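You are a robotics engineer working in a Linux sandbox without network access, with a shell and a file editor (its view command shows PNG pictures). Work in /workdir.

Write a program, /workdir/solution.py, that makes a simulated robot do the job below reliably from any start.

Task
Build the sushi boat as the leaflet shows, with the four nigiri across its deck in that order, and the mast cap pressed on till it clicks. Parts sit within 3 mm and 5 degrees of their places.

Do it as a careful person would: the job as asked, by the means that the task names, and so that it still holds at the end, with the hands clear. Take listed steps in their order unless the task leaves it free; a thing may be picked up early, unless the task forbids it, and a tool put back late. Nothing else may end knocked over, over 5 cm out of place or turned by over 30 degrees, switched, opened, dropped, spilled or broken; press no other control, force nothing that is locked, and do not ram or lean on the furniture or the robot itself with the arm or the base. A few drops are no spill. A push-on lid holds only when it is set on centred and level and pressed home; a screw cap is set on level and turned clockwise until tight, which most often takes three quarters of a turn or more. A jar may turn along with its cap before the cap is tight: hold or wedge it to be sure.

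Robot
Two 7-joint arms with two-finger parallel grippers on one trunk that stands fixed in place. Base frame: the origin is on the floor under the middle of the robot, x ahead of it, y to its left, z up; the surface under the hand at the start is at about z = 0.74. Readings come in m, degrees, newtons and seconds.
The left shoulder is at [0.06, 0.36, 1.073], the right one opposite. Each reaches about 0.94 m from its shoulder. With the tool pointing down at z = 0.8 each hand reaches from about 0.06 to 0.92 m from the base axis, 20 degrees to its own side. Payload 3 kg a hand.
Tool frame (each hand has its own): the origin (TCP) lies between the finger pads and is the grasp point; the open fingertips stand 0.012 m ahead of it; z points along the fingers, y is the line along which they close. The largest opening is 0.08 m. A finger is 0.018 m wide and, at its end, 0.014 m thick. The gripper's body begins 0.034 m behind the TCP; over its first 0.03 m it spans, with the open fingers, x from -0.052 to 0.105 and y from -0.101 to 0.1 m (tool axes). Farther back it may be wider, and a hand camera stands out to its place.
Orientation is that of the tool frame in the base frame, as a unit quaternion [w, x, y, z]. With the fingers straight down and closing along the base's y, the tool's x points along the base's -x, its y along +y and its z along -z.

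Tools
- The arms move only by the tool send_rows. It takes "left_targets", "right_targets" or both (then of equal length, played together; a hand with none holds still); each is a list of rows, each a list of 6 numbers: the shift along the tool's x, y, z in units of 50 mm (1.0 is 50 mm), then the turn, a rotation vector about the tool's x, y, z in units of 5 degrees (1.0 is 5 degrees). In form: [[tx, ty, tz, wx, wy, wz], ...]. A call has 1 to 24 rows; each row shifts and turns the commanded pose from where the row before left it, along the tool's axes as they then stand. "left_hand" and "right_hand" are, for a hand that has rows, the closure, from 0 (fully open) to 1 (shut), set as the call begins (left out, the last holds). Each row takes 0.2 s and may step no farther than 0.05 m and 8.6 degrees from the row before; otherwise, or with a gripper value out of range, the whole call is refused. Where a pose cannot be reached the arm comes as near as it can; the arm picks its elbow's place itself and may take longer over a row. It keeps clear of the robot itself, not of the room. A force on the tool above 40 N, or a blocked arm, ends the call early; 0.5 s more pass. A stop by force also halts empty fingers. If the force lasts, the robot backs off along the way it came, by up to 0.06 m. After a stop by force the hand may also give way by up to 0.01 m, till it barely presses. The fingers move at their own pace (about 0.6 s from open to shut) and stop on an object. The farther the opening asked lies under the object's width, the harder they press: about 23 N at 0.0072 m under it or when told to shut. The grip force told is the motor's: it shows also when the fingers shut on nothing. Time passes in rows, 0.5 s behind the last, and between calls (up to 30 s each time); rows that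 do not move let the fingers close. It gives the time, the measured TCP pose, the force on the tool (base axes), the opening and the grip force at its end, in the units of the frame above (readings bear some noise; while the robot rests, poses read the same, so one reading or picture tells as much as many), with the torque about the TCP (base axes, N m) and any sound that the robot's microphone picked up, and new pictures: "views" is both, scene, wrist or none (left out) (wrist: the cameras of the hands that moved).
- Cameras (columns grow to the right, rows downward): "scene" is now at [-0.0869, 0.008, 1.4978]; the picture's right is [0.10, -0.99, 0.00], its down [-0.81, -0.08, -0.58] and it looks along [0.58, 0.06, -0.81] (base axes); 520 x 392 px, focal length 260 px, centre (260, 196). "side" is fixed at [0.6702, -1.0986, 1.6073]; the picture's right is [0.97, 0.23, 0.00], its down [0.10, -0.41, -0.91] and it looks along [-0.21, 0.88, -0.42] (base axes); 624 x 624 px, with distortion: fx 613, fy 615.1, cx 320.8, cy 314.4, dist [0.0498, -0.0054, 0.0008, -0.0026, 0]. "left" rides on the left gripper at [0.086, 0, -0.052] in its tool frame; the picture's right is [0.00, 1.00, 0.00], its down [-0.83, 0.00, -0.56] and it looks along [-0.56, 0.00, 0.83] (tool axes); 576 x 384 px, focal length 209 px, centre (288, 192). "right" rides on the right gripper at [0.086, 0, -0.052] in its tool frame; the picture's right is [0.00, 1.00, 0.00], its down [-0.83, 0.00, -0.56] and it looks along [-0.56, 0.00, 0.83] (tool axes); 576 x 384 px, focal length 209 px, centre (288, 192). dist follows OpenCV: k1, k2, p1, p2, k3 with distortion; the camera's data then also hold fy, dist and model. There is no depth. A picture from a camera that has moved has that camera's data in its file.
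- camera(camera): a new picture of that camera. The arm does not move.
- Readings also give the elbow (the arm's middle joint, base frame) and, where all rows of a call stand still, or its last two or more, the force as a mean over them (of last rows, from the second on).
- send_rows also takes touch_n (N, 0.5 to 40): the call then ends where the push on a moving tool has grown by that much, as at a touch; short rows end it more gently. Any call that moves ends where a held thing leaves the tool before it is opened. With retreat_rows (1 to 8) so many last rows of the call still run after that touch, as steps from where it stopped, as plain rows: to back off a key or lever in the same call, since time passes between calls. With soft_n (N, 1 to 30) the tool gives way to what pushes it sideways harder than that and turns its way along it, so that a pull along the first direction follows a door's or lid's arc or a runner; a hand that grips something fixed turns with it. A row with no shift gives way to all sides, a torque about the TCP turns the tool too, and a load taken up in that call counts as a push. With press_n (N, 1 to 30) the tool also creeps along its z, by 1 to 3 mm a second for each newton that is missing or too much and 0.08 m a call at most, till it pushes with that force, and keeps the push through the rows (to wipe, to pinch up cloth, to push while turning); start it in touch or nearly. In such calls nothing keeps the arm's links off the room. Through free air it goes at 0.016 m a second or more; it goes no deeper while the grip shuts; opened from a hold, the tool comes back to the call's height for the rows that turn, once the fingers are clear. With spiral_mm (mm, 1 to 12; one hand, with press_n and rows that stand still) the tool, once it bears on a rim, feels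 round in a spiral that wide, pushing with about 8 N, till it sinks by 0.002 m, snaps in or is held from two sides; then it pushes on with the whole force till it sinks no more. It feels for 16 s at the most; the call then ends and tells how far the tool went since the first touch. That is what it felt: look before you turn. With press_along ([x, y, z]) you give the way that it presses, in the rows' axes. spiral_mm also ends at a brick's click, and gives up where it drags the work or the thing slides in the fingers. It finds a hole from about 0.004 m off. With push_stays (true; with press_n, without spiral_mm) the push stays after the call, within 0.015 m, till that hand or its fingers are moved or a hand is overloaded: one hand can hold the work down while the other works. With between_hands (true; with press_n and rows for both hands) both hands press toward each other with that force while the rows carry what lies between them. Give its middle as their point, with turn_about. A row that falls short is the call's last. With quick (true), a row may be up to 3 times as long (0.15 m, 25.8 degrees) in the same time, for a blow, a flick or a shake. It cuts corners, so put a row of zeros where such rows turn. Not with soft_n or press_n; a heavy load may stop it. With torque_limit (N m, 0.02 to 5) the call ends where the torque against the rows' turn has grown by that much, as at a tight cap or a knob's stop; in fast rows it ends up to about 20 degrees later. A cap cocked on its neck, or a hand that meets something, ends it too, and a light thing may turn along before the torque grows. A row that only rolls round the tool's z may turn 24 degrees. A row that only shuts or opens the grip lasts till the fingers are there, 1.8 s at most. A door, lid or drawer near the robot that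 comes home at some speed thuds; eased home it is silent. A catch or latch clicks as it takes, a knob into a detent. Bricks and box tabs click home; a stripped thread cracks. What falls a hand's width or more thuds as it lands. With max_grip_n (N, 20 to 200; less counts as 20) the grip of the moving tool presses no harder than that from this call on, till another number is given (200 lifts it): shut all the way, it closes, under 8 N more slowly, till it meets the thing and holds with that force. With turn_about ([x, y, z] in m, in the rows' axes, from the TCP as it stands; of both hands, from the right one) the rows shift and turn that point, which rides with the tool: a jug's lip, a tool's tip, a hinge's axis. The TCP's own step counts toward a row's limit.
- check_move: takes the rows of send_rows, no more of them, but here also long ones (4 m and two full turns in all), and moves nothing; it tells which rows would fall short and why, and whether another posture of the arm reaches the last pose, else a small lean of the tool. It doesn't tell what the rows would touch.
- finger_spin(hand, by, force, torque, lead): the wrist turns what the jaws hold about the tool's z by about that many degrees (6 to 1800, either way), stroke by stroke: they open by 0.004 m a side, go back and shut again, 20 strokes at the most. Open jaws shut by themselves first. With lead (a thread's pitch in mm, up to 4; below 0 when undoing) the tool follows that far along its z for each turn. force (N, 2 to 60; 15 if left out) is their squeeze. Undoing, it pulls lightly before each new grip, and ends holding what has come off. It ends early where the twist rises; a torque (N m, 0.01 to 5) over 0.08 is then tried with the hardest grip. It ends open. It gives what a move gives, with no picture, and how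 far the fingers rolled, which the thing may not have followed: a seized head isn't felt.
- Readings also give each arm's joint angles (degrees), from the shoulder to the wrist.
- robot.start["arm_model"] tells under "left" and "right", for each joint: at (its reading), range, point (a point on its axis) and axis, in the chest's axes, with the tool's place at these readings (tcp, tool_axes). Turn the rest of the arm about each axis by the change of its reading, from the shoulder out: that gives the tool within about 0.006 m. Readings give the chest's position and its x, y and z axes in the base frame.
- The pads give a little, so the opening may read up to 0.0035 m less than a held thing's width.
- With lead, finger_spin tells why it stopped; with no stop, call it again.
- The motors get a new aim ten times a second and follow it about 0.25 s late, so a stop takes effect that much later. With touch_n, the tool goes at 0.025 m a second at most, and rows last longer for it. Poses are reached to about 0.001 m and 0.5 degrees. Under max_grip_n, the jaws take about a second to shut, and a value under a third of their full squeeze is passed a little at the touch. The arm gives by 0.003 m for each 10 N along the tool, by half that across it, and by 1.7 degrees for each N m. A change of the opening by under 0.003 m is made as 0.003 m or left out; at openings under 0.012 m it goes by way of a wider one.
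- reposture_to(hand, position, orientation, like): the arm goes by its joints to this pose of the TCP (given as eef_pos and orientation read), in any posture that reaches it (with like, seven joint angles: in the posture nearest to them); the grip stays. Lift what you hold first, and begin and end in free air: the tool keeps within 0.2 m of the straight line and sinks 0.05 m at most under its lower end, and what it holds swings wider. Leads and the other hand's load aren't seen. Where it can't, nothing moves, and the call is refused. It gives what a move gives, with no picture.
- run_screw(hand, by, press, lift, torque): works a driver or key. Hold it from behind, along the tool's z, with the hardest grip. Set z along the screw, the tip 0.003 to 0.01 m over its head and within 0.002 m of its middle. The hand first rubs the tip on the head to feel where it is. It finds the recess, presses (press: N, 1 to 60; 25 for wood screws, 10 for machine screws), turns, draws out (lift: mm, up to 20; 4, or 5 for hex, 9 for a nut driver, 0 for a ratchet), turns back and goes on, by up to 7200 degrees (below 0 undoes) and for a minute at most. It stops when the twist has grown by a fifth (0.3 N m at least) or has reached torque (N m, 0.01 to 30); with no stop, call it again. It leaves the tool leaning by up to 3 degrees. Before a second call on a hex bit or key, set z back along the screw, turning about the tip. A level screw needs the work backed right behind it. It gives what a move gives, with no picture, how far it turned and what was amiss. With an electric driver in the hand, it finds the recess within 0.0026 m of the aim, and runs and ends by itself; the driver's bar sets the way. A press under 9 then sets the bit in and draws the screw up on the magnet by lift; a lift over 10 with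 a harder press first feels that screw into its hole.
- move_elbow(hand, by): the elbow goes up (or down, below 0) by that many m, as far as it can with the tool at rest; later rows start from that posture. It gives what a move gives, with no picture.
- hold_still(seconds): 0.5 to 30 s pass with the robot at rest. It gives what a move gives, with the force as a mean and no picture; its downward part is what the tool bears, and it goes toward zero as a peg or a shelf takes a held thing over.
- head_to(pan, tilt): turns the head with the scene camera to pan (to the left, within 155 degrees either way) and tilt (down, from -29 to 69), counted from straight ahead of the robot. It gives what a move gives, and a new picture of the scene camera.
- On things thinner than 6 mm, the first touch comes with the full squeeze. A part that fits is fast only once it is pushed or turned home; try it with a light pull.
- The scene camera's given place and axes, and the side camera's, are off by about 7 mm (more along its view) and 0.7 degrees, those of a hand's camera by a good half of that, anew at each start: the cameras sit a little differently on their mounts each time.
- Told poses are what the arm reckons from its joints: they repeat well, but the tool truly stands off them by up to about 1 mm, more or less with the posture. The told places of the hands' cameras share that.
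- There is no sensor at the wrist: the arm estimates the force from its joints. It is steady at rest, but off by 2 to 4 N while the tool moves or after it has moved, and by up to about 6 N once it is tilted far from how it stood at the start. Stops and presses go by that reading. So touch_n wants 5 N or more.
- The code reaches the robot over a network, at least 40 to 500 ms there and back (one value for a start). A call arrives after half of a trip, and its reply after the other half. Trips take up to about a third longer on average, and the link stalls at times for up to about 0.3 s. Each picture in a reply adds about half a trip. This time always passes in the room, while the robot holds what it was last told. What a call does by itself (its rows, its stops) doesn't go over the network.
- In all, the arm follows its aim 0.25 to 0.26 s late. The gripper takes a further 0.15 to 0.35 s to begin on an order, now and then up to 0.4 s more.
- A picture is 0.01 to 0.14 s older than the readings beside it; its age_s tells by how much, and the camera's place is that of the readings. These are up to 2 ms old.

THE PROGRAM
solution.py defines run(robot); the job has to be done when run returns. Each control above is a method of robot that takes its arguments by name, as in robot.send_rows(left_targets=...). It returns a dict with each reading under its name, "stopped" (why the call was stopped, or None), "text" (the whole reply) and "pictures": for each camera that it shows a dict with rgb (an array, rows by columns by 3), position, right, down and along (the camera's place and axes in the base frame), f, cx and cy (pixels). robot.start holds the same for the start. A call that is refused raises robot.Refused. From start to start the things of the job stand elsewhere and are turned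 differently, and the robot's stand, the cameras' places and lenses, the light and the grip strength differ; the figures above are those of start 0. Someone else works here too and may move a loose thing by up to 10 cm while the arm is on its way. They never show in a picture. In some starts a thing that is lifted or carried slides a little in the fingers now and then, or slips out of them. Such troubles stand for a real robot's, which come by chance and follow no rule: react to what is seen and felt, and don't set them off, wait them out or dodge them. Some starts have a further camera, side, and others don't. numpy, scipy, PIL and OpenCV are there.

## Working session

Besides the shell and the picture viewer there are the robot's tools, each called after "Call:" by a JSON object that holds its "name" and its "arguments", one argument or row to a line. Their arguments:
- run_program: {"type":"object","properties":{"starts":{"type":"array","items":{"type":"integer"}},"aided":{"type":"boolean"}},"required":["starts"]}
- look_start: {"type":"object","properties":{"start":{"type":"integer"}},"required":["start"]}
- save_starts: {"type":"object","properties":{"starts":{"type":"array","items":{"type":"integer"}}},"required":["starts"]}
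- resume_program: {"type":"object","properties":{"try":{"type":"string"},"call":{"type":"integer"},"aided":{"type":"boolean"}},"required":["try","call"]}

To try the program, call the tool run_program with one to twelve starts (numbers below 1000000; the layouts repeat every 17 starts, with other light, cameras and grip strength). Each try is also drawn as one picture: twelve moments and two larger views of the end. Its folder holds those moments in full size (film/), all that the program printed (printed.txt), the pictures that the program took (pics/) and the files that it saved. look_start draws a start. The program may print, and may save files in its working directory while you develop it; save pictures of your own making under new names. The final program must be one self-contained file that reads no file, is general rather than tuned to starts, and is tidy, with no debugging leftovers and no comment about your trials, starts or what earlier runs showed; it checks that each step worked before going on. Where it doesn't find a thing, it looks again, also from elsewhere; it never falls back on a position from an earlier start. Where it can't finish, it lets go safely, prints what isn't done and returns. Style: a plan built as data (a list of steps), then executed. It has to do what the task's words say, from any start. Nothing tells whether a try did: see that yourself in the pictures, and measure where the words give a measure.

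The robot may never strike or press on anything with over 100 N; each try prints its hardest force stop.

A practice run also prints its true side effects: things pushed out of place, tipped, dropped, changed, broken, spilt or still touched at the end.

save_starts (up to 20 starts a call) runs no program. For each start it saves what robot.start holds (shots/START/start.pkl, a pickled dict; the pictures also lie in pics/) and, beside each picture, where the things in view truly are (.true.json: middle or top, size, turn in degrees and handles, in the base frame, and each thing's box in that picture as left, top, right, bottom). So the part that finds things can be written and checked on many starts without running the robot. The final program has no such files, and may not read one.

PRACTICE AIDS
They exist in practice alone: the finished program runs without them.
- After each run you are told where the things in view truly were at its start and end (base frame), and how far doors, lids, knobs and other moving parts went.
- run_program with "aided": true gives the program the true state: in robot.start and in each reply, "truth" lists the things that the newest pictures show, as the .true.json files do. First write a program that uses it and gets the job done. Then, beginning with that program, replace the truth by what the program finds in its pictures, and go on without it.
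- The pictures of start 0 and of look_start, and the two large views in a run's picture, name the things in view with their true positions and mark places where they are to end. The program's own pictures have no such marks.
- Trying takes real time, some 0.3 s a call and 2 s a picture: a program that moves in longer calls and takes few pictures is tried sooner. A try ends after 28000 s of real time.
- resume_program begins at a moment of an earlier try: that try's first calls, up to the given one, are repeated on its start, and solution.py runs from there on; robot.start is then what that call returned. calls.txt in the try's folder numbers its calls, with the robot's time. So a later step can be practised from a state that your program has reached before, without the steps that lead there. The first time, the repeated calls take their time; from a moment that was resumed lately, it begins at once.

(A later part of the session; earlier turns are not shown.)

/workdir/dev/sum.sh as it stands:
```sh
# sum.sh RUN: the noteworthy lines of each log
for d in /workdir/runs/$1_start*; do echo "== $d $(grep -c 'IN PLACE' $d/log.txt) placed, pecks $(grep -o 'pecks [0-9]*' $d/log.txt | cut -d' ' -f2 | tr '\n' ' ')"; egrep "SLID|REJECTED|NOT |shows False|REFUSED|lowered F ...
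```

Call:
{"name": "run_program", "arguments": {
  "starts": [5,13,0,7,9],
  "aided": true
}}

```text
start 5: the program ran to its end; ended at 1078 s after 640 calls; force stops 0; side effects: none; picture: runs/028_start5/film.png
truly, at the start (base frame, m): boat hull middle [0.624, -0.015, 0.782], turned -84.0 degrees; bamboo deck middle [0.442, -0.02, 0.754], turned -90.0 degrees; boat cabin middle [0.476, 0.426, 0.763], turned -113.0 degrees; cabin roof middle [0.627, 0.317, 0.756], turned 95.0 degrees; boat railing middle [0.413, -0.302, 0.752], turned -54.0 degrees; boat railing middle [0.371, -0.083, 0.752], turned 87.0 degrees; boat mast middle [0.575, -0.385, 0.834], turned -90.0 degrees; boat sail middle [0.66, -0.347, 0.809], turned -90.0 degrees; tuna nigiri middle [0.58, 0.253, 0.753], turned -91.0 degrees; omelette nigiri middle [0.457, 0.269, 0.765], turned -176.0 degrees; prawn nigiri middle [0.362, 0.227, 0.753], turned -10.0 degrees; mackerel nigiri middle [0.667, 0.401, 0.753], turned 179.0 degrees; mast cap middle [0.505, -0.399, 0.749], turned 41.0 degrees; sushi slate middle [0.434, 0.227, 0.746], turned -93.0 degrees; sushi boat leaflet middle [0.874, -0.032, 0.873], turned -94.0 degrees
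truly, at the end (base frame, m): boat hull middle [0.624, -0.015, 0.782], turned -84.0 degrees; bamboo deck middle [0.619, 0.03, 0.794], turned -84.0 degrees; boat cabin middle [0.601, 0.177, 0.815], turned 6.0 degrees; cabin roof middle [0.601, 0.178, 0.846], turned 6.0 degrees; boat railing middle [0.557, 0.023, 0.804], turned -84.0 degrees; boat railing middle [0.679, 0.038, 0.804], turned 96.0 degrees; boat mast middle [0.637, -0.128, 0.87], turned -174.0 degrees; boat sail middle [0.636, -0.128, 0.903], turned -83.0 degrees; tuna nigiri middle [0.611, 0.098, 0.805], turned 97.0 degrees; omelette nigiri middle [0.616, 0.054, 0.805], turned -84.0 degrees; prawn nigiri middle [0.621, 0.008, 0.805], turned 97.0 degrees; mackerel nigiri middle [0.626, -0.038, 0.805], turned 96.0 degrees; mast cap middle [0.637, -0.128, 0.965], turned 136.0 degrees; sushi slate middle [0.434, 0.227, 0.746], turned -93.0 degrees
cpu 152 s, 174 pictures

start 13: the program ran to its end; ended at 1348 s after 630 calls; force stops 0; side effects: none; picture: runs/028_start13/film.png
truly, at the start (base frame, m): boat hull middle [0.531, 0.057, 0.782], turned -94.0 degrees; bamboo deck middle [0.351, 0.06, 0.754], turned -79.0 degrees; boat cabin middle [0.449, 0.476, 0.763], turned 77.0 degrees; cabin roof middle [0.658, 0.438, 0.756], turned -173.0 degrees; boat railing middle [0.635, -0.357, 0.752], turned 28.0 degrees; boat railing middle [0.388, -0.263, 0.752], turned 110.0 degrees; boat mast middle [0.475, -0.285, 0.834], turned -90.0 degrees; boat sail middle [0.56, -0.247, 0.809], turned -90.0 degrees; tuna nigiri middle [0.431, 0.332, 0.753], turned -43.0 degrees; omelette nigiri middle [0.283, 0.282, 0.753], turned -178.0 degrees; prawn nigiri middle [0.607, 0.346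, 0.753], turned -40.0 degrees; mackerel nigiri middle [0.354, 0.501, 0.753], turned 17.0 degrees; mast cap middle [0.341, -0.109, 0.749], turned 92.0 degrees; sushi boat leaflet middle [0.788, 0.026, 0.873], turned -95.0 degrees; sushi slate middle [0.351, 0.321, 0.746], turned -92.0 degrees
truly, at the end (base frame, m): boat hull middle [0.531, 0.057, 0.782], turned -94.0 degrees; bamboo deck middle [0.535, 0.102, 0.794], turned 85.0 degrees; boat cabin middle [0.547, 0.251, 0.815], turned 176.0 degrees; cabin roof middle [0.547, 0.251, 0.846], turned -94.0 degrees; boat railing middle [0.597, 0.098, 0.804], turned 86.0 degrees; boat railing middle [0.474, 0.108, 0.804], turned 86.0 degrees; boat mast middle [0.475, -0.285, 0.834], turned -90.0 degrees; boat sail middle [0.56, -0.247, 0.809], turned -90.0 degrees; tuna nigiri middle [0.54, 0.172, 0.805], turned 85.0 degrees; omelette nigiri middle [0.339, 0.034, 0.753], turned 125.0 degrees; prawn nigiri middle [0.607, 0.346, 0.753], turned -40.0 degrees; mackerel nigiri middle [0.354, 0.501, 0.753], turned 17.0 degrees; mast cap middle [0.341, -0.109, 0.749], turned 92.0 degrees; sushi slate middle [0.351, 0.321, 0.746], turned -92.0 degrees
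211 Setback: stopped in row 4 (right hand): the held thing left the tool; the commanded pose is now the measured one
740 Setback: the arm fell short
758 Setback: found no free way
771 Setback: found no free way
846 Setback: stopped in row 4 (right hand): the held thing left the tool; the commanded pose is now the measured one
1340 Stopped: too many tries. Not done: build in omelette, build in prawn, build in mackerel, build in mast, build in sail, build in cap, press home cap
cpu 279 s, 174 pictures

start 0: the program ran to its end; ended at 322 s after 140 calls; force stops 0; side effects: none; picture: runs/028_start0/film.png
truly, at the start (base frame, m): boat hull middle [0.5, 0.017, 0.782], turned -89.0 degrees; bamboo deck middle [0.332, -0.029, 0.754], turned 92.0 degrees; boat cabin middle [0.508, 0.307, 0.763], turned -22.0 degrees; cabin roof middle [0.614, 0.463, 0.756], turned -170.0 degrees; boat railing middle [0.362, -0.233, 0.752], turned 115.0 degrees; boat railing middle [0.353, -0.342, 0.752], turned -180.0 degrees; boat mast middle [0.475, -0.335, 0.834], turned -90.0 degrees; boat sail middle [0.56, -0.297, 0.809], turned -90.0 degrees; tuna nigiri middle [0.271, 0.404, 0.753], turned -174.0 degrees; omelette nigiri middle [0.36, 0.448, 0.759], turned -171.0 degrees; prawn nigiri middle [0.584, 0.318, 0.753], turned -128.0 degrees; mackerel nigiri middle [0.528, 0.384, 0.753], turned -113.0 degrees; mast cap middle [0.613, -0.232, 0.749], turned 76.0 degrees; sushi slate middle [0.354, 0.309, 0.746], turned -90.0 degrees; sushi boat leaflet middle [0.786, 0.045, 0.873], turned -100.0 degrees
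truly, at the end (base frame, m): boat hull middle [0.5, 0.017, 0.782], turned -89.0 degrees; bamboo deck middle [0.5, 0.063, 0.794], turned -89.0 degrees; boat cabin middle [0.508, 0.307, 0.763], turned -22.0 degrees; cabin roof middle [0.614, 0.463, 0.756], turned -170.0 degrees; boat railing middle [0.561, 0.052, 0.81], turned 91.0 degrees; boat railing middle [0.353, -0.342, 0.752], turned -180.0 degrees; boat mast middle [0.475, -0.335, 0.834], turned -90.0 degrees; boat sail middle [0.56, -0.297, 0.809], turned -90.0 degrees; tuna nigiri middle [0.271, 0.404, 0.753], turned -174.0 degrees; omelette nigiri middle [0.36, 0.448, 0.759], turned -171.0 degrees; prawn nigiri middle [0.584, 0.318, 0.753], turned -128.0 degrees; mackerel nigiri middle [0.528, 0.384, 0.753], turned -113.0 degrees; mast cap middle [0.613, -0.232, 0.749], turned 76.0 degrees; sushi slate middle [0.354, 0.309, 0.746], turned -90.0 degrees
296 moved: railing 21 at 296.3
296 Setback: found no way to grip the railing
301 Setback: found no way to grip the railing
304 Setback: found no way to grip the railing
307 Setback: found no way to grip the railing
310 Setback: found no way to grip the railing
313 Setback: found no way to grip the railing
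313 Setback: found no way to grip the railing
313 Setback: found no way to grip the railing
313 Setback: found no way to grip the railing
313 Setback: found no way to grip the railing
313 Setback: found no way to grip the railing
313 Setback: found no way to grip the railing
313 Stopped: found no way to grip the railing. Not done: build in railing, build in other railing, build in cabin, build in roof, build in tuna, build in omelette, build in prawn, build in mackerel, build in mast, build in sail, build in cap, press home cap
cpu 76 s, 43 pictures

start 7: the program ran to its end; ended at 1606 s after 756 calls; force stops 0; side effects: none; picture: runs/028_start7/film.png
truly, at the start (base frame, m): boat hull middle [0.592, 0.037, 0.782], turned -95.0 degrees; bamboo deck middle [0.394, 0.028, 0.754], turned -89.0 degrees; boat cabin middle [0.712, 0.322, 0.763], turned 161.0 degrees; cabin roof middle [0.554, 0.405, 0.756], turned -81.0 degrees; boat railing middle [0.388, -0.2, 0.752], turned 94.0 degrees; boat railing middle [0.528, -0.424, 0.752], turned -133.0 degrees; boat mast middle [0.525, -0.335, 0.834], turned -90.0 degrees; boat sail middle [0.61, -0.297, 0.809], turned -90.0 degrees; tuna nigiri middle [0.579, 0.495, 0.753], turned -65.0 degrees; omelette nigiri middle [0.395, 0.384, 0.765], turned -79.0 degrees; prawn nigiri middle [0.401, 0.464, 0.753], turned 57.0 degrees; mackerel nigiri middle [0.356, 0.234, 0.753], turned -150.0 degrees; mast cap middle [0.57, -0.225, 0.749], turned 80.0 degrees; sushi slate middle [0.412, 0.299, 0.746], turned -79.0 degrees; sushi boat leaflet middle [0.848, 0.056, 0.873], turned -92.0 degrees
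truly, at the end (base frame, m): boat hull middle [0.592, 0.037, 0.782], turned -95.0 degrees; bamboo deck middle [0.596, 0.082, 0.794], turned 85.0 degrees; boat cabin middle [0.608, 0.23, 0.815], turned -5.0 degrees; cabin roof middle [0.608, 0.23, 0.846], turned -95.0 degrees; boat railing middle [0.657, 0.078, 0.804], turned 85.0 degrees; boat railing middle [0.534, 0.089, 0.804], turned -94.0 degrees; boat mast middle [0.582, -0.077, 0.87], turned -95.0 degrees; boat sail middle [0.582, -0.076, 0.903], turned -97.0 degrees; tuna nigiri middle [0.601, 0.152, 0.805], turned -95.0 degrees; omelette nigiri middle [0.598, 0.107, 0.805], turned -95.0 degrees; prawn nigiri middle [0.594, 0.059, 0.805], turned -95.0 degrees; mackerel nigiri middle [0.59, 0.015, 0.805], turned 85.0 degrees; mast cap middle [0.582, -0.077, 0.965], turned -41.0 degrees; sushi slate middle [0.412, 0.299, 0.746], turned -79.0 degrees
1122 Setback: the cap is no longer there
1140 moved: cap 20 at 1140.1
1173 moved: cap 20 at 1172.9
1206 Setback: the cap is no longer there
1289 Setback: the cap is no longer there
1370 Setback: the cap is no longer there
1399 Setback: the cap is no longer there
cpu 247 s, 212 pictures

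start 9: the program ran to its end; ended at 3105 s after 1444 calls; force stops 0; side effects: none; picture: runs/028_start9/film.png
truly, at the start (base frame, m): boat hull middle [0.508, -0.026, 0.782], turned -92.0 degrees; bamboo deck middle [0.338, -0.013, 0.754], turned -103.0 degrees; boat cabin middle [0.649, 0.39, 0.763], turned -65.0 degrees; cabin roof middle [0.315, 0.415, 0.756], turned -178.0 degrees; boat railing middle [0.303, -0.366, 0.752], turned -76.0 degrees; boat railing middle [0.389, -0.274, 0.752], turned -98.0 degrees; boat mast middle [0.475, -0.385, 0.834], turned -90.0 degrees; boat sail middle [0.56, -0.347, 0.809], turned -90.0 degrees; tuna nigiri middle [0.431, 0.405, 0.753], turned 87.0 degrees; omelette nigiri middle [0.352, 0.198, 0.765], turned 112.0 degrees; prawn nigiri middle [0.283, 0.255, 0.753], turned -168.0 degrees; mackerel nigiri middle [0.598, 0.26, 0.753], turned 14.0 degrees; mast cap middle [0.636, 0.034, 0.749], turned -151.0 degrees; sushi slate middle [0.36, 0.25, 0.746], turned -90.0 degrees; sushi boat leaflet middle [0.79, 0.03, 0.873], turned -89.0 degrees
truly, at the end (base frame, m): boat hull middle [0.508, -0.026, 0.782], turned -92.0 degrees; bamboo deck middle [0.51, 0.02, 0.794], turned 87.0 degrees; boat cabin middle [0.517, 0.168, 0.815], turned -93.0 degrees; cabin roof middle [0.517, 0.168, 0.846], turned -93.0 degrees; boat railing middle [0.449, 0.022, 0.804], turned -92.0 degrees; boat railing middle [0.571, 0.018, 0.804], turned -93.0 degrees; boat mast middle [0.605, -0.175, 0.75], turned 128.0 degrees; boat sail middle [0.56, -0.347, 0.809], turned -90.0 degrees; tuna nigiri middle [0.513, 0.088, 0.805], turned 88.0 degrees; omelette nigiri middle [0.512, 0.043, 0.805], turned 87.0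 degrees; prawn nigiri middle [0.509, -0.002, 0.805], turned -93.0 degrees; mackerel nigiri middle [0.507, -0.05, 0.805], turned 88.0 degrees; mast cap middle [0.636, 0.034, 0.749], turned -151.0 degrees; sushi slate middle [0.36, 0.25, 0.746], turned -90.0 degrees
645 Setback: the roof did not go home
843 moved: omelette 30 at 843.3
1310 Setback: the mast did not go home
1574 Setback: cannot find the mast
1707 Setback: cannot find the mast
1840 Setback: cannot find the mast
1968 Setback: cannot find the mast
2107 Setback: cannot find the mast
2255 Setback: cannot find the mast
2400 Setback: cannot find the mast
2532 Setback: cannot find the mast
2666 Setback: cannot find the mast
2799 Setback: cannot find the mast
2937 Setback: cannot find the mast
3085 Setback: cannot find the mast
3085 Stopped: cannot find the mast. Not done: build in mast, build in sail, build in cap, press home cap
cpu 478 s, 410 pictures
```

```bash
cd /workdir; awk '/APPROACH railing/{f=1} f && $1<300' runs/028_start0/log.txt | grep -v " hull " | cut -c1-150 | head -50
```

```text
 184.1 APPROACH railing left cost1.7 w12 open30 lean0 [0.0 0.0 22.0] call 76
 207.2  #25 spot railing 2 views ratio0.77 sup0.90 moved12 err[-5.0 10.0 -0.5] yaw-0.0 tilt0/0
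 207.2   shows True v28 0.92 col0.055
 207.2 GRASP railing
 218.0   shows True v29 0.82 col0.006
 227.6  #26 railing held 0.72 err[-4.2 10.7 -0.5] yaw-0.1 tilt0/0
 227.6   gap11.3 force23.3 in hand [0.1 -0.3 -0.3 -0.0 0.0 0.0]
 227.6 INSERT railing call 96
 241.3  #27 railing held 0.79 err[-0.8 12.0 -0.8] yaw-0.1 tilt0/0
 248.1  #29 railing held 0.76 err[-0.8 11.4 -0.7] yaw0.0 tilt0/0
 254.9  #31 railing held 0.71 err[-0.3 11.7 -0.7] yaw0.3 tilt0/0
 260.1   touch [0.4 0.3 15.0] F [0.4 0.9 -1.1] [0.6 0.6 -0.1]
 261.2  #33 railing held 0.48 err[-0.0 11.8 -1.6] yaw0.1 tilt0/4
 264.1   touch [1.0 -0.3 21.2] F [0.4 0.5 -0.2] [0.6 0.7 1.8]
 265.2  #34 railing held 0.57 err[-0.3 12.4 -3.2] yaw0.1 tilt0/4
 265.2   lowered True pecks 1 at [0.3 0.2 3.2 -0.3 0.1 0.1]
 265.2 RELEASE railing F [0.6 0.0 1.7]
 275.9  #36 railing  0.51>0.76  [-0.9 -0.6 3.6 -2.6 3.0 -0.1] err[-1.3 12.1 -1.9] yaw0.0 tilt4/4
 275.9   shows True v40 0.76 col0.065
 275.9 NOT IN PLACE railing
 275.9 APPROACH railing right cost0.0 w12 open30 lean4 [0.0 0.0 22.0] call 123
 296.3  #37 spot railing 2 views ratio1.09 sup0.71 moved21 err[0.6 -4.5 -14.3] yaw0.2 tilt60/4
 296.3 PRINT moved: railing 21 at 296.3
 296.3   shows True v42 0.76 col0.206
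 296.3 PRINT Setback: found no way to grip the railing
 296.3 RECOVER
```

```bash
cd /workdir && awk '/APPROACH mast/{f=1} f && $1<1460' runs/028_start9/log.txt | sed -E 's/ yaw[^ ]* / /g' | cut -c1-140 | awk 'NR<=34 || NR>68' | head -62
```

```text
1113.6 APPROACH mast right cost0.0 w8 open26 lean0 [0.0 0.0 158.0] call 566
1130.4  #133 mast  0.68>0.61  [-0.0 -0.3 -0.2 0.0 0.0 -2.8] err[-0.2 1.3 -0.0] tilt0/0
1130.4   shows True v155 0.56 col0.128
1130.4 GRASP mast
1138.8   shows True v156 0.68 col0.144
1149.8  #134 mast held 0.69 err[-0.6 0.8 -0.9] tilt0/0
1149.8   gap8.0 force45.1 in hand [-0.1 -0.1 0.7 0.0 0.0 0.0]
1149.8 INSERT mast call 585
1162.8  #135 mast held 0.83 err[-0.7 1.4 -0.0] tilt0/0
1162.8  #136 hull  0.55>0.90  [-1.2 0.7 -0.1 0.0 0.2 -0.0] err[-0.8 0.7 -0.1] tilt0/0
1169.3  #137 mast held 0.83 err[-0.6 0.8 -0.4] tilt0/0
1169.3  #138 hull  0.84>0.85  [0.1 0.2 -0.1 -0.0 0.2 -0.0] err[-0.8 0.9 -0.1] tilt0/0
1175.9  #139 mast held 0.78 err[-0.2 1.2 -0.8] tilt0/0
1175.9  #140 hull  0.85>0.85  [0.0 0.0 -0.2 -0.0 0.3 -0.0] err[-0.7 0.9 -0.2] tilt0/0
1183.7   touch [0.1 -0.1 34.8] F [0.7 -0.5 -0.8] [-0.2 -1.5 0.1]
1184.7  #141 mast held 0.75 err[1.3 1.3 -0.2] tilt0/1
1193.0   touch [0.8 0.8 34.6] F [-0.2 -1.3 -0.6] [-1.6 -0.3 -0.4]
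1194.0  #142 mast held 0.76 err[2.1 1.3 -0.3] tilt0/2
1202.2   touch [-0.1 0.1 34.7] F [0.4 -0.5 -1.4] [-0.8 -1.6 0.7]
1203.2  #143 mast held 0.72 err[2.6 1.1 -0.3] tilt0/2
1211.5   touch [0.7 0.1 34.5] F [0.1 -0.7 -1.1] [-0.4 -1.6 -0.7]
1212.5  #144 mast held 0.71 err[2.8 0.5 -0.5] tilt0/2
1220.8   touch [0.1 0.2 34.5] F [0.1 0.6 -0.9] [0.0 -1.5 -1.0]
1221.8  #145 mast held 0.68 err[3.6 0.9 -1.5] tilt0/3
1230.0   touch [1.3 -0.0 34.4] F [-0.3 -1.1 -0.6] [-0.5 -1.8 0.7]
1231.0  #146 mast held 0.65 err[3.9 0.5 -1.6] tilt0/3
1239.7   touch [1.2 0.7 34.2] F [0.2 -1.7 -1.8] [-0.5 -0.7 0.0]
1240.8  #147 mast held 0.59 err[4.8 1.0 -0.8] tilt0/4
1249.2   touch [0.3 0.6 33.9] F [-0.1 -0.1 -0.2] [-0.1 -0.9 0.4]
1250.2  #148 mast held 0.53 err[5.5 0.3 -2.0] tilt0/4
1258.7   touch [0.5 0.6 34.0] F [0.6 -1.1 -0.6] [0.7 -0.5 -0.2]
1259.7  #149 mast held 0.64 err[5.6 0.8 -2.0] tilt1/4
1268.5   touch [1.0 0.4 34.0] F [-2.1 -0.4 -0.8] [-0.4 -2.0 -0.1]
1269.5  #150 mast held 0.57 err[6.0 0.5 -2.0] tilt0/5
1390.2   touch [0.9 0.2 20.9] F [-1.8 -0.1 1.6] [-0.3 -0.4 -0.7]
1391.2  #169 mast held 0.42 err[16.2 0.3 -4.3] tilt0/13
1399.0   touch [-0.2 0.1 15.7] F [-0.2 -1.0 -0.6] [0.1 -0.2 -0.2]
1400.1  #170 mast held 0.32 err[16.3 -0.3 -4.2] tilt0/13
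1402.7   touch [1.3 0.5 20.1] F [-0.2 -0.5 -0.2] [0.8 -0.5 -0.6]
1403.7  #171 mast held 0.32 err[18.4 0.5 -5.1] tilt0/14
1414.7   touch [-0.2 0.4 14.7] F [-0.5 -1.1 -1.4] [-0.1 -0.5 -1.2]
1415.8  #172 mast held 0.44 err[17.7 -0.0 -5.3] tilt0/14
1418.6   touch [2.6 0.5 19.1] F [-0.5 -0.5 -1.3] [-0.5 -1.3 0.3]
1419.6  #173 mast held 0.33 err[19.9 0.3 -6.1] tilt0/15
1431.2   touch [0.2 0.6 13.6] F [0.2 -0.7 -1.4] [-0.5 0.1 -1.5]
1432.2  #174 mast held 0.34 err[20.3 0.4 -5.6] tilt0/16
1434.9   touch [2.7 0.8 17.8] F [0.0 -0.1 -0.7] [-0.9 -0.3 -0.5]
1436.0  #175 mast held 0.36 err[21.4 0.2 -6.6] tilt0/17
1436.0   lowered True pecks 7 at [-5.7 -1.8 3.0 -0.2 0.2 -0.3]
1436.0 RELEASE mast F [-0.7 -0.2 -0.9]
1446.2  #176 hull  0.84>0.86  [0.1 -0.2 0.2 -0.1 0.1 0.1] err[-0.6 0.8 0.1] tilt0/0
1446.2  #177 mast  0.16>0.19 REJECTED [-0.4 -0.0 0.3 -0.6 0.2 -0.5] err[-102.5 36.0 121.2] tilt1/88
1446.2 NOT IN PLACE mast
1446.2 APPROACH mast right cost0.0 w8 open26 lean0 [0.0 0.0 158.0] call 757
1455.6  #178 mast  0.19>0.19 REJECTED [-0.4 0.3 -0.0 0.0 0.0 0.1] err[-102.5 36.3 120.9] tilt0/88
1455.6 SEARCH mast
```

```bash
cd /workdir && wc -l src/*.py dev/*.py dev/*.sh && cat src/n_job.py
```

```text
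   100 src/a_base.py
   173 src/b_shape.py
    71 src/c_edges.py
    46 src/c_hues.py
    83 src/d_chain.py
   111 src/e_parts.py
   104 src/f_view.py
   138 src/g_fit.py
   185 src/h_find.py
   206 src/j_arm.py
    75 src/k_kit.py
    62 src/l_scene.py
   107 src/m_plan.py
   409 src/n_job.py
     7 dev/cal.py
    13 dev/e1.py
    46 dev/e2.py
    38 dev/e3.py
    31 dev/e4.py
    31 dev/e5.py
    38 dev/e6.py
    26 dev/e7.py
    17 dev/e8.py
    11 dev/e9.py
     7 dev/edit.py
    32 dev/lib.py
   132 dev/log.py
    38 dev/m_hull.py
    12 dev/m_mast.py
    16 dev/m_nig.py
    75 dev/m_parts.py
     6 dev/maps.py
    93 dev/meas.py
     8 dev/mont.py
    16 dev/ortho.py
    24 dev/p1.py
    17 dev/p2.py
    26 dev/pal.py
    17 dev/q1.py
    11 dev/q2.py
    17 dev/q3.py
    12 dev/q4.py
    12 dev/q5.py
    14 dev/q6.py
    16 dev/q7.py
    13 dev/q8.py
    14 dev/q9.py
    13 dev/rm.py
    24 dev/rv.py
    11 dev/rz.py
     8 dev/sharp.py
    13 dev/sheet.py
    34 dev/shp.py
     8 dev/sl.py
    14 dev/sv.py
    21 dev/t1.py
    18 dev/t2.py
    15 dev/t3.py
    32 dev/t4.py
    24 dev/t5.py
    35 dev/t6.py
    12 dev/t7.py
    37 dev/t8.py
    15 dev/t9.py
    19 dev/top.py
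    24 dev/truthfit.py
    21 dev/ts.py
    26 dev/x1.py
    51 dev/xlib.py
    51 dev/xlib2.py
     9 dev/z.py
     1 dev/all6.sh
     1 dev/all8.sh
     1 dev/build.sh
     2 dev/sum.sh
  3296 total


# ---------------------------------------------------------------- doing the job

SURVEY = [(0.48, 0.33, 0), (0.53, 0.42, -90), (0.62, 0.33, 180), (0.56, 0.02, 180), (0.55, 0.02, 0), (0.53, 0.25, 90)]
ANY_LEVEL = (0, 12, HULL_TOP)
FIRST_FOUND = ('slate', 'deck', *RAILINGS, 'roof', 'cabin')
FEELERS = [(0, 0)] + [(radius * np.cos(k * angle * DEG), radius * np.sin(k * angle * DEG))
                      for radius, count, angle in ((1.2, 5, 144), (2.4, 8, 135)) for k in range(count)]


@dataclass
class Step:
    action: Callable
    part: str = 'parts'
    seat: tuple = (0, 0, 0)  # mm, in the frame of the base
    depth: float = 0         # mm that the part slides in or on
    push: float = 6          # N
    base: str = 'hull'

    def __str__(self):
        return f'{self.action.__name__} {self.part}'.replace('_', ' ')


class Builder:
    def __init__(self, robot):
        self.robot, self.scene = robot, Scene()
        self.arms = [Arm(robot, side) for side in ('left', 'right')]

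    def goal(self, step):
        return self.scene[step.base].pose @ shift(*np.multiply(step.seat, MM))

    # ---- moving and looking

    def withdraw(self, arm):
        if apart(arm.aim, arm.home)[0] > 0.02:
            arm.travel(arm.home, self.scene.obstacles())

    def go(self, arm, goal):
        for other in self.arms:
            if other is not arm:
                self.withdraw(other)
        arm.travel(goal, self.scene.obstacles())

    def look_near(self, arm, tool, height, sides=1):
        """Pictures from one side or from both, and then from this height (m) above a pose of the tool."""
        aside, above = tool[:3, 1], raised(tool, height)
        back, views = unit(np.cross(aside, UP)), []
        level = max(0, -tool[:3, 2] @ back) ** 2
        for side in (1, -1):
            offsets = ((50 + 35 * level) * back + 35 * side * aside + (20 - 45 * level) * UP,
                       90 * level * back + 45 * side * aside + 30 * UP)
            poses = (shift(*offset * MM) @ above for offset in offsets if len(views) < sides)
            pose = next((pose for pose in poses if arm.can_reach(pose, self.scene.obstacles())), None)
            if pose is not None:
                self.go(arm, pose)
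                views.append(arm.take_picture())
        self.go(arm, above)
        return views + [arm.take_picture()]

    def look_over(self, arm, stations, distance=0.36):
        """Pictures from high up; a station is a place on the table and a bearing to look along."""
        views = []
        for x, y, bearing in stations:
            pose = arm.camera.viewpoint(np.array([x, y, TABLE]), distance, bearing, 70)
            if arm.can_reach(pose, self.scene.obstacles()):
                self.go(arm, pose)
                views.append(arm.take_picture())
        return views

    def look_everywhere(self, arms, distance=0.36):
        return [view for arm in arms for view in self.look_over(
            arm, [(x, arm.outward * y, arm.outward * bearing) for x, y, bearing in SURVEY], distance)]

    def spot(self, thing, views, lifts=(0, 12), near=UP, radius=np.inf):
        """Looks for a thing in these pictures, and tells whether it is there."""
        model, others = self.scene.as_built(thing)
        lifts = lifts if thing.rests or len(lifts) == 1 else [0]
        pose = find(model, views, others, lifts, near, radius) if views else None
        if pose is not None:
            self.scene.relocate(thing, pose)
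        return pose is not None

    def search(self, thing, arm, near):
        """Finds a thing that isn't where it was thought to be: round that place first, then everywhere."""
        views = self.look_over(arm, [(*near[:2], bearing) for bearing in (0, 90, -90, 180)])
        if not self.spot(thing, views, ANY_LEVEL, near, 0.2):
            views += self.look_everywhere([arm] if arm.load else self.arms)
            if not self.spot(thing, views, ANY_LEVEL):
                raise Setback(f'cannot find the {thing.name}')

    def survey(self, step):
        """Finds everything, and from the same pictures how the cameras sit on the hands."""
        scene, views = self.scene, [arm.take_picture() for arm in self.arms]

        def must_spot(name, lifts=(0, 12)):
            for distance in (0.42, 0.33, None):
                if self.spot(scene[name], views, lifts):
                    return
                if distance:
                    views.extend(self.look_everywhere(self.arms, distance))
            raise Setback(f'cannot find the {name}')

        def calibrate(names, reaches):
            for name in names:
                scene[name].pose = levelled(scene[name])
            adjust({scene[name]: FLAT for name in names}, views, scene.known(), reaches, [arm.camera for arm in self.arms])

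        views += self.look_everywhere(self.arms)
        must_spot('hull')
        calibrate(['hull'], (14, 12, 12, 10, 10, 8, 8, 6, 6, 4, 4, 3, 3, 2))
        for name in ('leaflet', *FIRST_FOUND):
            must_spot(name)
        calibrate(['hull', *FIRST_FOUND], (8, 8, 6, 6, 5, 5, 4, 4, 3, 3, 2, 2, 1.5, 1.5))
        for name in NIGIRI:
            must_spot(name)
        must_spot('sail', [SAIL_ON_STAND[2, 3] / MM])
        stands = [scene['stand'].at(pose @ inverse(SAIL_ON_STAND)) for pose in scene['sail'].pose @ scene['sail'].spins]
        scene['stand'].pose = max(stands, key=lambda stand: fit(stand, LEVEL, views, scene.known())).pose
        scene['mast'].pose, scene['sail'].pose = scene['stand'].pose @ [MAST_IN_STAND, SAIL_ON_STAND]
        must_spot('cap')
        scene.mark_ground()

    def refit(self, thing, slack, views):
        """Corrects the pose of a thing if these pictures show it near there, and tells whether they do."""
        trial = thing.at(thing.pose)
        shown = track(trial, slack, views, self.scene.known()) > thing.sharpness
        if shown:
            self.scene.relocate(thing, trial.pose)
        return shown

    def refit_base(self, arm, step, views):
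        """Corrects the pose of the hull, where it is in view, and of the part that the step builds on."""
        scene, hull = self.scene, self.scene['hull']
        scene.relocate(hull, levelled(hull))
        in_view = sum(len(view.edges_of(hull, scene.known())) for view in views) > 60
        shown = not in_view or self.refit(hull, LEVEL, views)
        if not shown or (step.base != 'hull' and not self.refit(scene[step.base], IN_SOCKET, views)):
            self.search(hull, arm, hull.middle)
            raise Setback(f'the {step.base} was not where it had been')

    def refit_load(self, arm, view):
        """Follows what the arm holds if it has slid in the fingers."""
        if not arm.feels():
            raise Setback(f'the {arm.load.name} slipped out')
        downs = -np.array([arm.pose[2, :3], arm.taken.tool[2, :3]])
        arm.load.pose = pose_in_hand(arm.load, view, self.scene.known(), downs[:1 if downs[0] @ downs[1] > 0.97 else 2])

    # ---- taking and leaving

    def shows(self, thing, *views):
        return shows(thing, views, self.scene.known(thing))

    def approach(self, thing, hold):
        """Goes above a thing and looks again. Gives the hold as it is now, or None if that one won't do any more."""
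        arm, before = hold.arm, thing.middle
        arm.set_fingers(FULLY_OPEN)
        views = self.look_near(arm, hold.tool, 0.05)
        found = self.spot(thing, views, ANY_LEVEL, before, 0.14) if thing.rests else self.refit(thing, UPRIGHT, views)
        if not (found and self.shows(thing, views[-1])):
            self.search(thing, arm, before)
            return None
        again = holds(thing, thing.pose, [hold.grip], [arm], self.scene.obstacles(thing), ROOMS_TO_KEEP)
        return next((new for new in again if np.less(apart(new.tool, hold.tool), (0.02, 20)).all()), None)

    def grasp(self, thing, hold):
        arm, width = hold.arm, hold.grip.width
        arm.set_fingers(hold.opening)
        top = apply(thing.pose, thing.shape.corners)[:, 2].max()
        arm.settle(raised(hold.tool, np.clip(top + 0.017 - hold.tool[2, 3], 0.02, 0.04)))
        if not self.shows(thing, arm.take_picture()):
            raise Setback(f'the {thing.name} is no longer there')
        if not arm.move(hold.tool, 0.004, touch=6) and apart(arm.pose, hold.tool)[0] > 2 * MM:
            raise Setback(f'a finger met something at the {thing.name}')
        if thing.soft:
            arm.squeeze_gently(width, hold.opening)
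        else:
            arm.set_fingers(0)
        if not (arm.feels() and 0.5 * width < arm.opening < width + 5 * MM):
            arm.set_fingers(hold.opening)
            raise Setback(f'missed the {thing.name}')
        arm.load, arm.taken, thing.held = thing, hold, True
        thing.pose = shift(*(inverse(arm.pose) @ hold.tool)[:3, 3] * [1, 0, 1]) @ inverse(hold.grip.pose)
        adjust({thing: JUST_GRIPPED}, [arm.take_picture()], self.scene.known())
        arm.move(raised(arm.aim, 0.025 if thing.rests else 0.05), 0.005)
        self.refit_load(arm, arm.take_picture())

    def lower(self, arm, pose, depth=0, push=6):
        """Sets the load down at a pose, the last mm of depth in or on its seat; tells whether it got there.

        Where it meets the rim of the seat, it is lifted off and tried again a little to the side.
        """
        thing = arm.load
        for x, y in FEELERS if depth else FEELERS[:1]:
            home = shift(x * MM, y * MM) @ pose @ inverse(thing.pose)
            arm.settle(raised(home, (depth + 4) * MM))
            for force in (push, 2 * push)[:1 if thing.name == 'cap' else 2]:
                arm.move(raised(home, 0 if thing.soft else -(4 + 0.6 * force) * MM), 0.002, touch=force)
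                if not depth:
                    return True
                self.refit_load(arm, arm.take_picture())
                proud = (arm.pose @ thing.pose - pose)[2, 3] / MM
                if not 1.5 < proud < depth - 2:
                    break
            if proud < 4:
                return True
            arm.move(raised(arm.aim, (depth + 4 - proud) * MM), 0.005, rest=0)
        return False

    def release(self, arm, opening):
        """Opens the fingers where they are, and rises till they are clear."""
        thing, arm.load = arm.load, None
        thing.pose, thing.held = arm.pose @ thing.pose, False
        arm.set_fingers(opening)
        arm.move(raised(arm.aim, 0.045), 0.01)

    def held_holds(self, arm, pose):
        """The ways to bring what the arm holds, as it now sits in the fingers, to a pose."""
        grip = Grip(inverse(arm.load.pose), arm.opening + 1.5 * MM)
        return holds(arm.load, pose, [grip], [arm], self.scene.obstacles(), ROOMS_TO_LEAVE)

    def park(self, arm, planned=None):
        """Sets what the arm holds down on an open part of the table, or else where it came from."""
        thing, scene = arm.load, self.scene
        found = self.held_holds(arm, planned) if planned is not None else []
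        for rest, spot in itertools.product(thing.rests, scene.free_spots(thing, arm.aim[:3, 3])):
            found = found or [replace(hold, cost=hold.cost + extra) for pose in scene.parking_poses(thing, rest, spot)
                              for leaning, extra in tipped(thing, pose) for hold in self.held_holds(arm, leaning)]
        hold = min(found, key=cost_of, default=arm.taken)
        depth = 0 if thing.rests else STAND_DEPTH
        self.go(arm, raised(hold.pose, depth * MM + 0.025) @ inverse(thing.pose))
        self.refit_load(arm, arm.take_picture())
        if not self.lower(arm, hold.pose, depth):
            raise Setback(f'cannot put the {thing.name} back')
        self.release(arm, hold.opening + 6 * MM)
        thing.pose = levelled(thing) if thing.rests else hold.pose

    def insert(self, arm, step):
        """Brings the held part over its seat, lines it up by the pictures and pushes it home."""
        thing = arm.load
        found = self.held_holds(arm, self.goal(step))
        if not found:
            return self.park(arm)
        spin = inverse(self.goal(step)) @ found[0].pose

        def hovering(height):
            return raised(self.goal(step) @ spin, (step.depth + height) * MM) @ inverse(thing.pose)

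        views = self.look_near(arm, hovering(0), 0.025, sides=2)
        for height in (14, 7, None):
            self.refit_load(arm, views[-1])
            self.refit_base(arm, step, views)
            if height:
                arm.settle(hovering(height))
                views.append(arm.take_picture())
        if self.lower(arm, self.goal(step) @ spin, step.depth, step.push):
            return self.release(arm, found[0].opening)
        if thing.rests:
            arm.move(hovering(20), 0.005)
            self.park(arm)
        raise Setback(f'the {thing.name} did not go home')

    def in_place(self, step, arm, views):
        """Whether the pictures show the part on its seat; if they don't, it counts as loose again."""
        scene, thing = self.scene, self.scene[step.part]
        self.refit_base(arm, step, views)
        goal = self.goal(step)
        thing.pose = goal
        shown = self.refit(thing, UPRIGHT if thing.soft else SEATED, views) and self.shows(thing, *views)
        error = (thing.middle - apply(goal, thing.shape.middle)) / MM
        angle = min(apart(thing.pose @ spin, goal)[1] for spin in thing.spins)
        good = shown and np.linalg.norm(error[:2]) < 2.3 and -5 < error[2] < 3 and (angle < 4 or thing.folds > 4)
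        scene.built = [part for part in scene.built if part is not thing] + [thing] * bool(good)
        thing.pose = goal if good else thing.pose
        return good

    def recover(self):
        """Backs off after a setback, and finds what has fallen from the fingers."""
        for arm in self.arms:
            fallen = arm.load if arm.load and not arm.feels() else None
            if fallen:
                place = apply(arm.pose, fallen.middle)
                arm.load, fallen.held, fallen.pose = None, False, None
                self.search(fallen, arm, place)
            elif arm.aim[2, 3] < 1.0:
                arm.move(raised(arm.aim, 0.03), 0.01, touch=10)

    def persist(self, attempt, tries=14):
        """Repeats an attempt till it succeeds."""
        trouble = None
        for _ in range(tries):
            try:
                if trouble:
                    self.recover()
                trouble = None
                if attempt():
                    return
            except Setback as setback:
                trouble = setback
                print('Setback:', setback)
        raise Setback(trouble or 'too many tries')

    def carry(self, step, direct=True):
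        """Takes a part to its seat, or to an open place on the way. Tells whether it got where it was meant to."""
        scene, thing = self.scene, self.scene[step.part]
        arm, parking = next((arm for arm in self.arms if arm.load), None), None
        if not arm:
            if thing.pose is None:
                self.search(thing, self.arms[0], scene['hull'].middle)
            _, take, leave = choose(scene, thing, self.goal(step), self.arms, direct)
            if not take:
                raise Setback(f'found no way to grip the {thing.name}')
            try:
                hold = self.approach(thing, take)
                if not hold:
                    return False
                self.grasp(thing, hold)
            except Setback:
                thing.misses[take.arm, take.grip] += 1
                raise
            arm, parking = take.arm, leave.pose if apart(leave.pose, self.goal(step))[0] > MM else None
        if parking is not None or not direct:
            self.park(arm, parking)
            return not direct
        self.insert(arm, step)
        if arm.load or np.linalg.norm((thing.pose - self.goal(step))[:3, 3]) > 0.02:
            return False
        return self.in_place(step, arm, self.look_near(arm, arm.aim, 0.01))

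    def shut_in(self, step):
        """The later steps whose parts would be hard to get at once this step is done."""
        scene, part = self.scene, self.scene[step.part]
        seated = apply(self.goal(step), part.shape.skin.points)
        for later in PLAN[PLAN.index(step) + 1:]:
            thing = scene.things.get(later.part)
            if later.action is step.action and thing.rests and cKDTree(seated).query(thing.middle)[0] < 0.2:
                now, then = (holds(thing, thing.pose, thing.grips, self.arms, obstacles, ROOMS_TO_TAKE)
                             for obstacles in (scene.obstacles(thing), np.vstack([scene.obstacles(thing, part), seated])))
                if now and (not then or then[0].cost > now[0].cost + 4):
                    yield later

    # ---- the steps

    def build_in(self, step):
        for later in self.shut_in(step):
            self.persist(lambda: self.carry(later, direct=False))
        self.persist(lambda: self.carry(step))

    def press_home(self, step):
        """Presses on the cap's tip with the shut fingers, harder and harder, till it clicks."""
        cap = self.scene[step.part]
        on_tip = grips((0, 0, cap.shape.high[2] / MM + 12), 0)

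        def attempt():
            found = holds(cap, self.goal(step), on_tip, self.arms, self.scene.obstacles(cap), ROOMS_TO_LEAVE)
            if not found:
                raise Setback('found no way to press the cap')
            arm = found[0].arm
            seat = inverse(self.goal(step)) @ found[0].tool
            if not self.in_place(step, arm, self.look_near(arm, found[0].tool, 0.025, sides=2)):
                return self.build_in(step)
            arm.set_fingers(0)
            arm.settle(raised(self.goal(step) @ seat, 0.006))
            touched = not arm.move(raised(arm.aim, -0.014), 0.002, touch=6)
            for force in (12, 18, 24, 30):
                if touched and not self.clicked:
                    arm.press(force)
            arm.move(raised(self.goal(step) @ seat, 0.04), 0.01)
            return self.clicked

        self.persist(lambda: self.clicked or attempt(), tries=5)

    @property
    def clicked(self):
        return any('snap' in arm.sounds for arm in self.arms)

    def let_go(self):
        """Sets down whatever is still held, and takes the hands away."""
        for arm in self.arms:
            with suppress(Setback):
                self.persist(lambda: not arm.load or self.park(arm), tries=4)
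            with suppress(Setback):
                self.persist(lambda: self.withdraw(arm) or True, tries=4)


PLAN = [
    Step(Builder.survey),
    Step(Builder.build_in, 'deck', (0, 0, -12), depth=12, push=10),
    Step(Builder.build_in, RAILINGS[0], (0, PIN_Y, 0), depth=10, push=12),
    Step(Builder.build_in, RAILINGS[1], (0, -PIN_Y, 0), depth=10, push=12),
    Step(Builder.build_in, 'cabin', (PEG, 0, 0), depth=10, push=8),
    Step(Builder.build_in, 'roof', (PEG, 0, 38), depth=8, push=8),
    *(Step(Builder.build_in, name, (x, 0, 0)) for name, x in zip(NIGIRI, (-69, -23, 23, 69))),
    Step(Builder.build_in, 'mast', (SOCKET, 0, -12), depth=26, push=9),
    Step(Builder.build_in, 'sail', (0, 0, 80), depth=101, push=8, base='mast'),
    Step(Builder.build_in, 'cap', (0, 0, 93), depth=8, base='sail'),
    Step(Builder.press_home, 'cap', (0, 0, 93), depth=8, base='sail'),
]


def run(robot):
    builder = Builder(robot)
    for number, step in enumerate(PLAN):
        try:
            step.action(builder, step)
        except Setback as setback:
            print(f'Stopped: {setback}. Not done:', ', '.join(map(str, PLAN[number:])))
            break
    builder.let_go()
```

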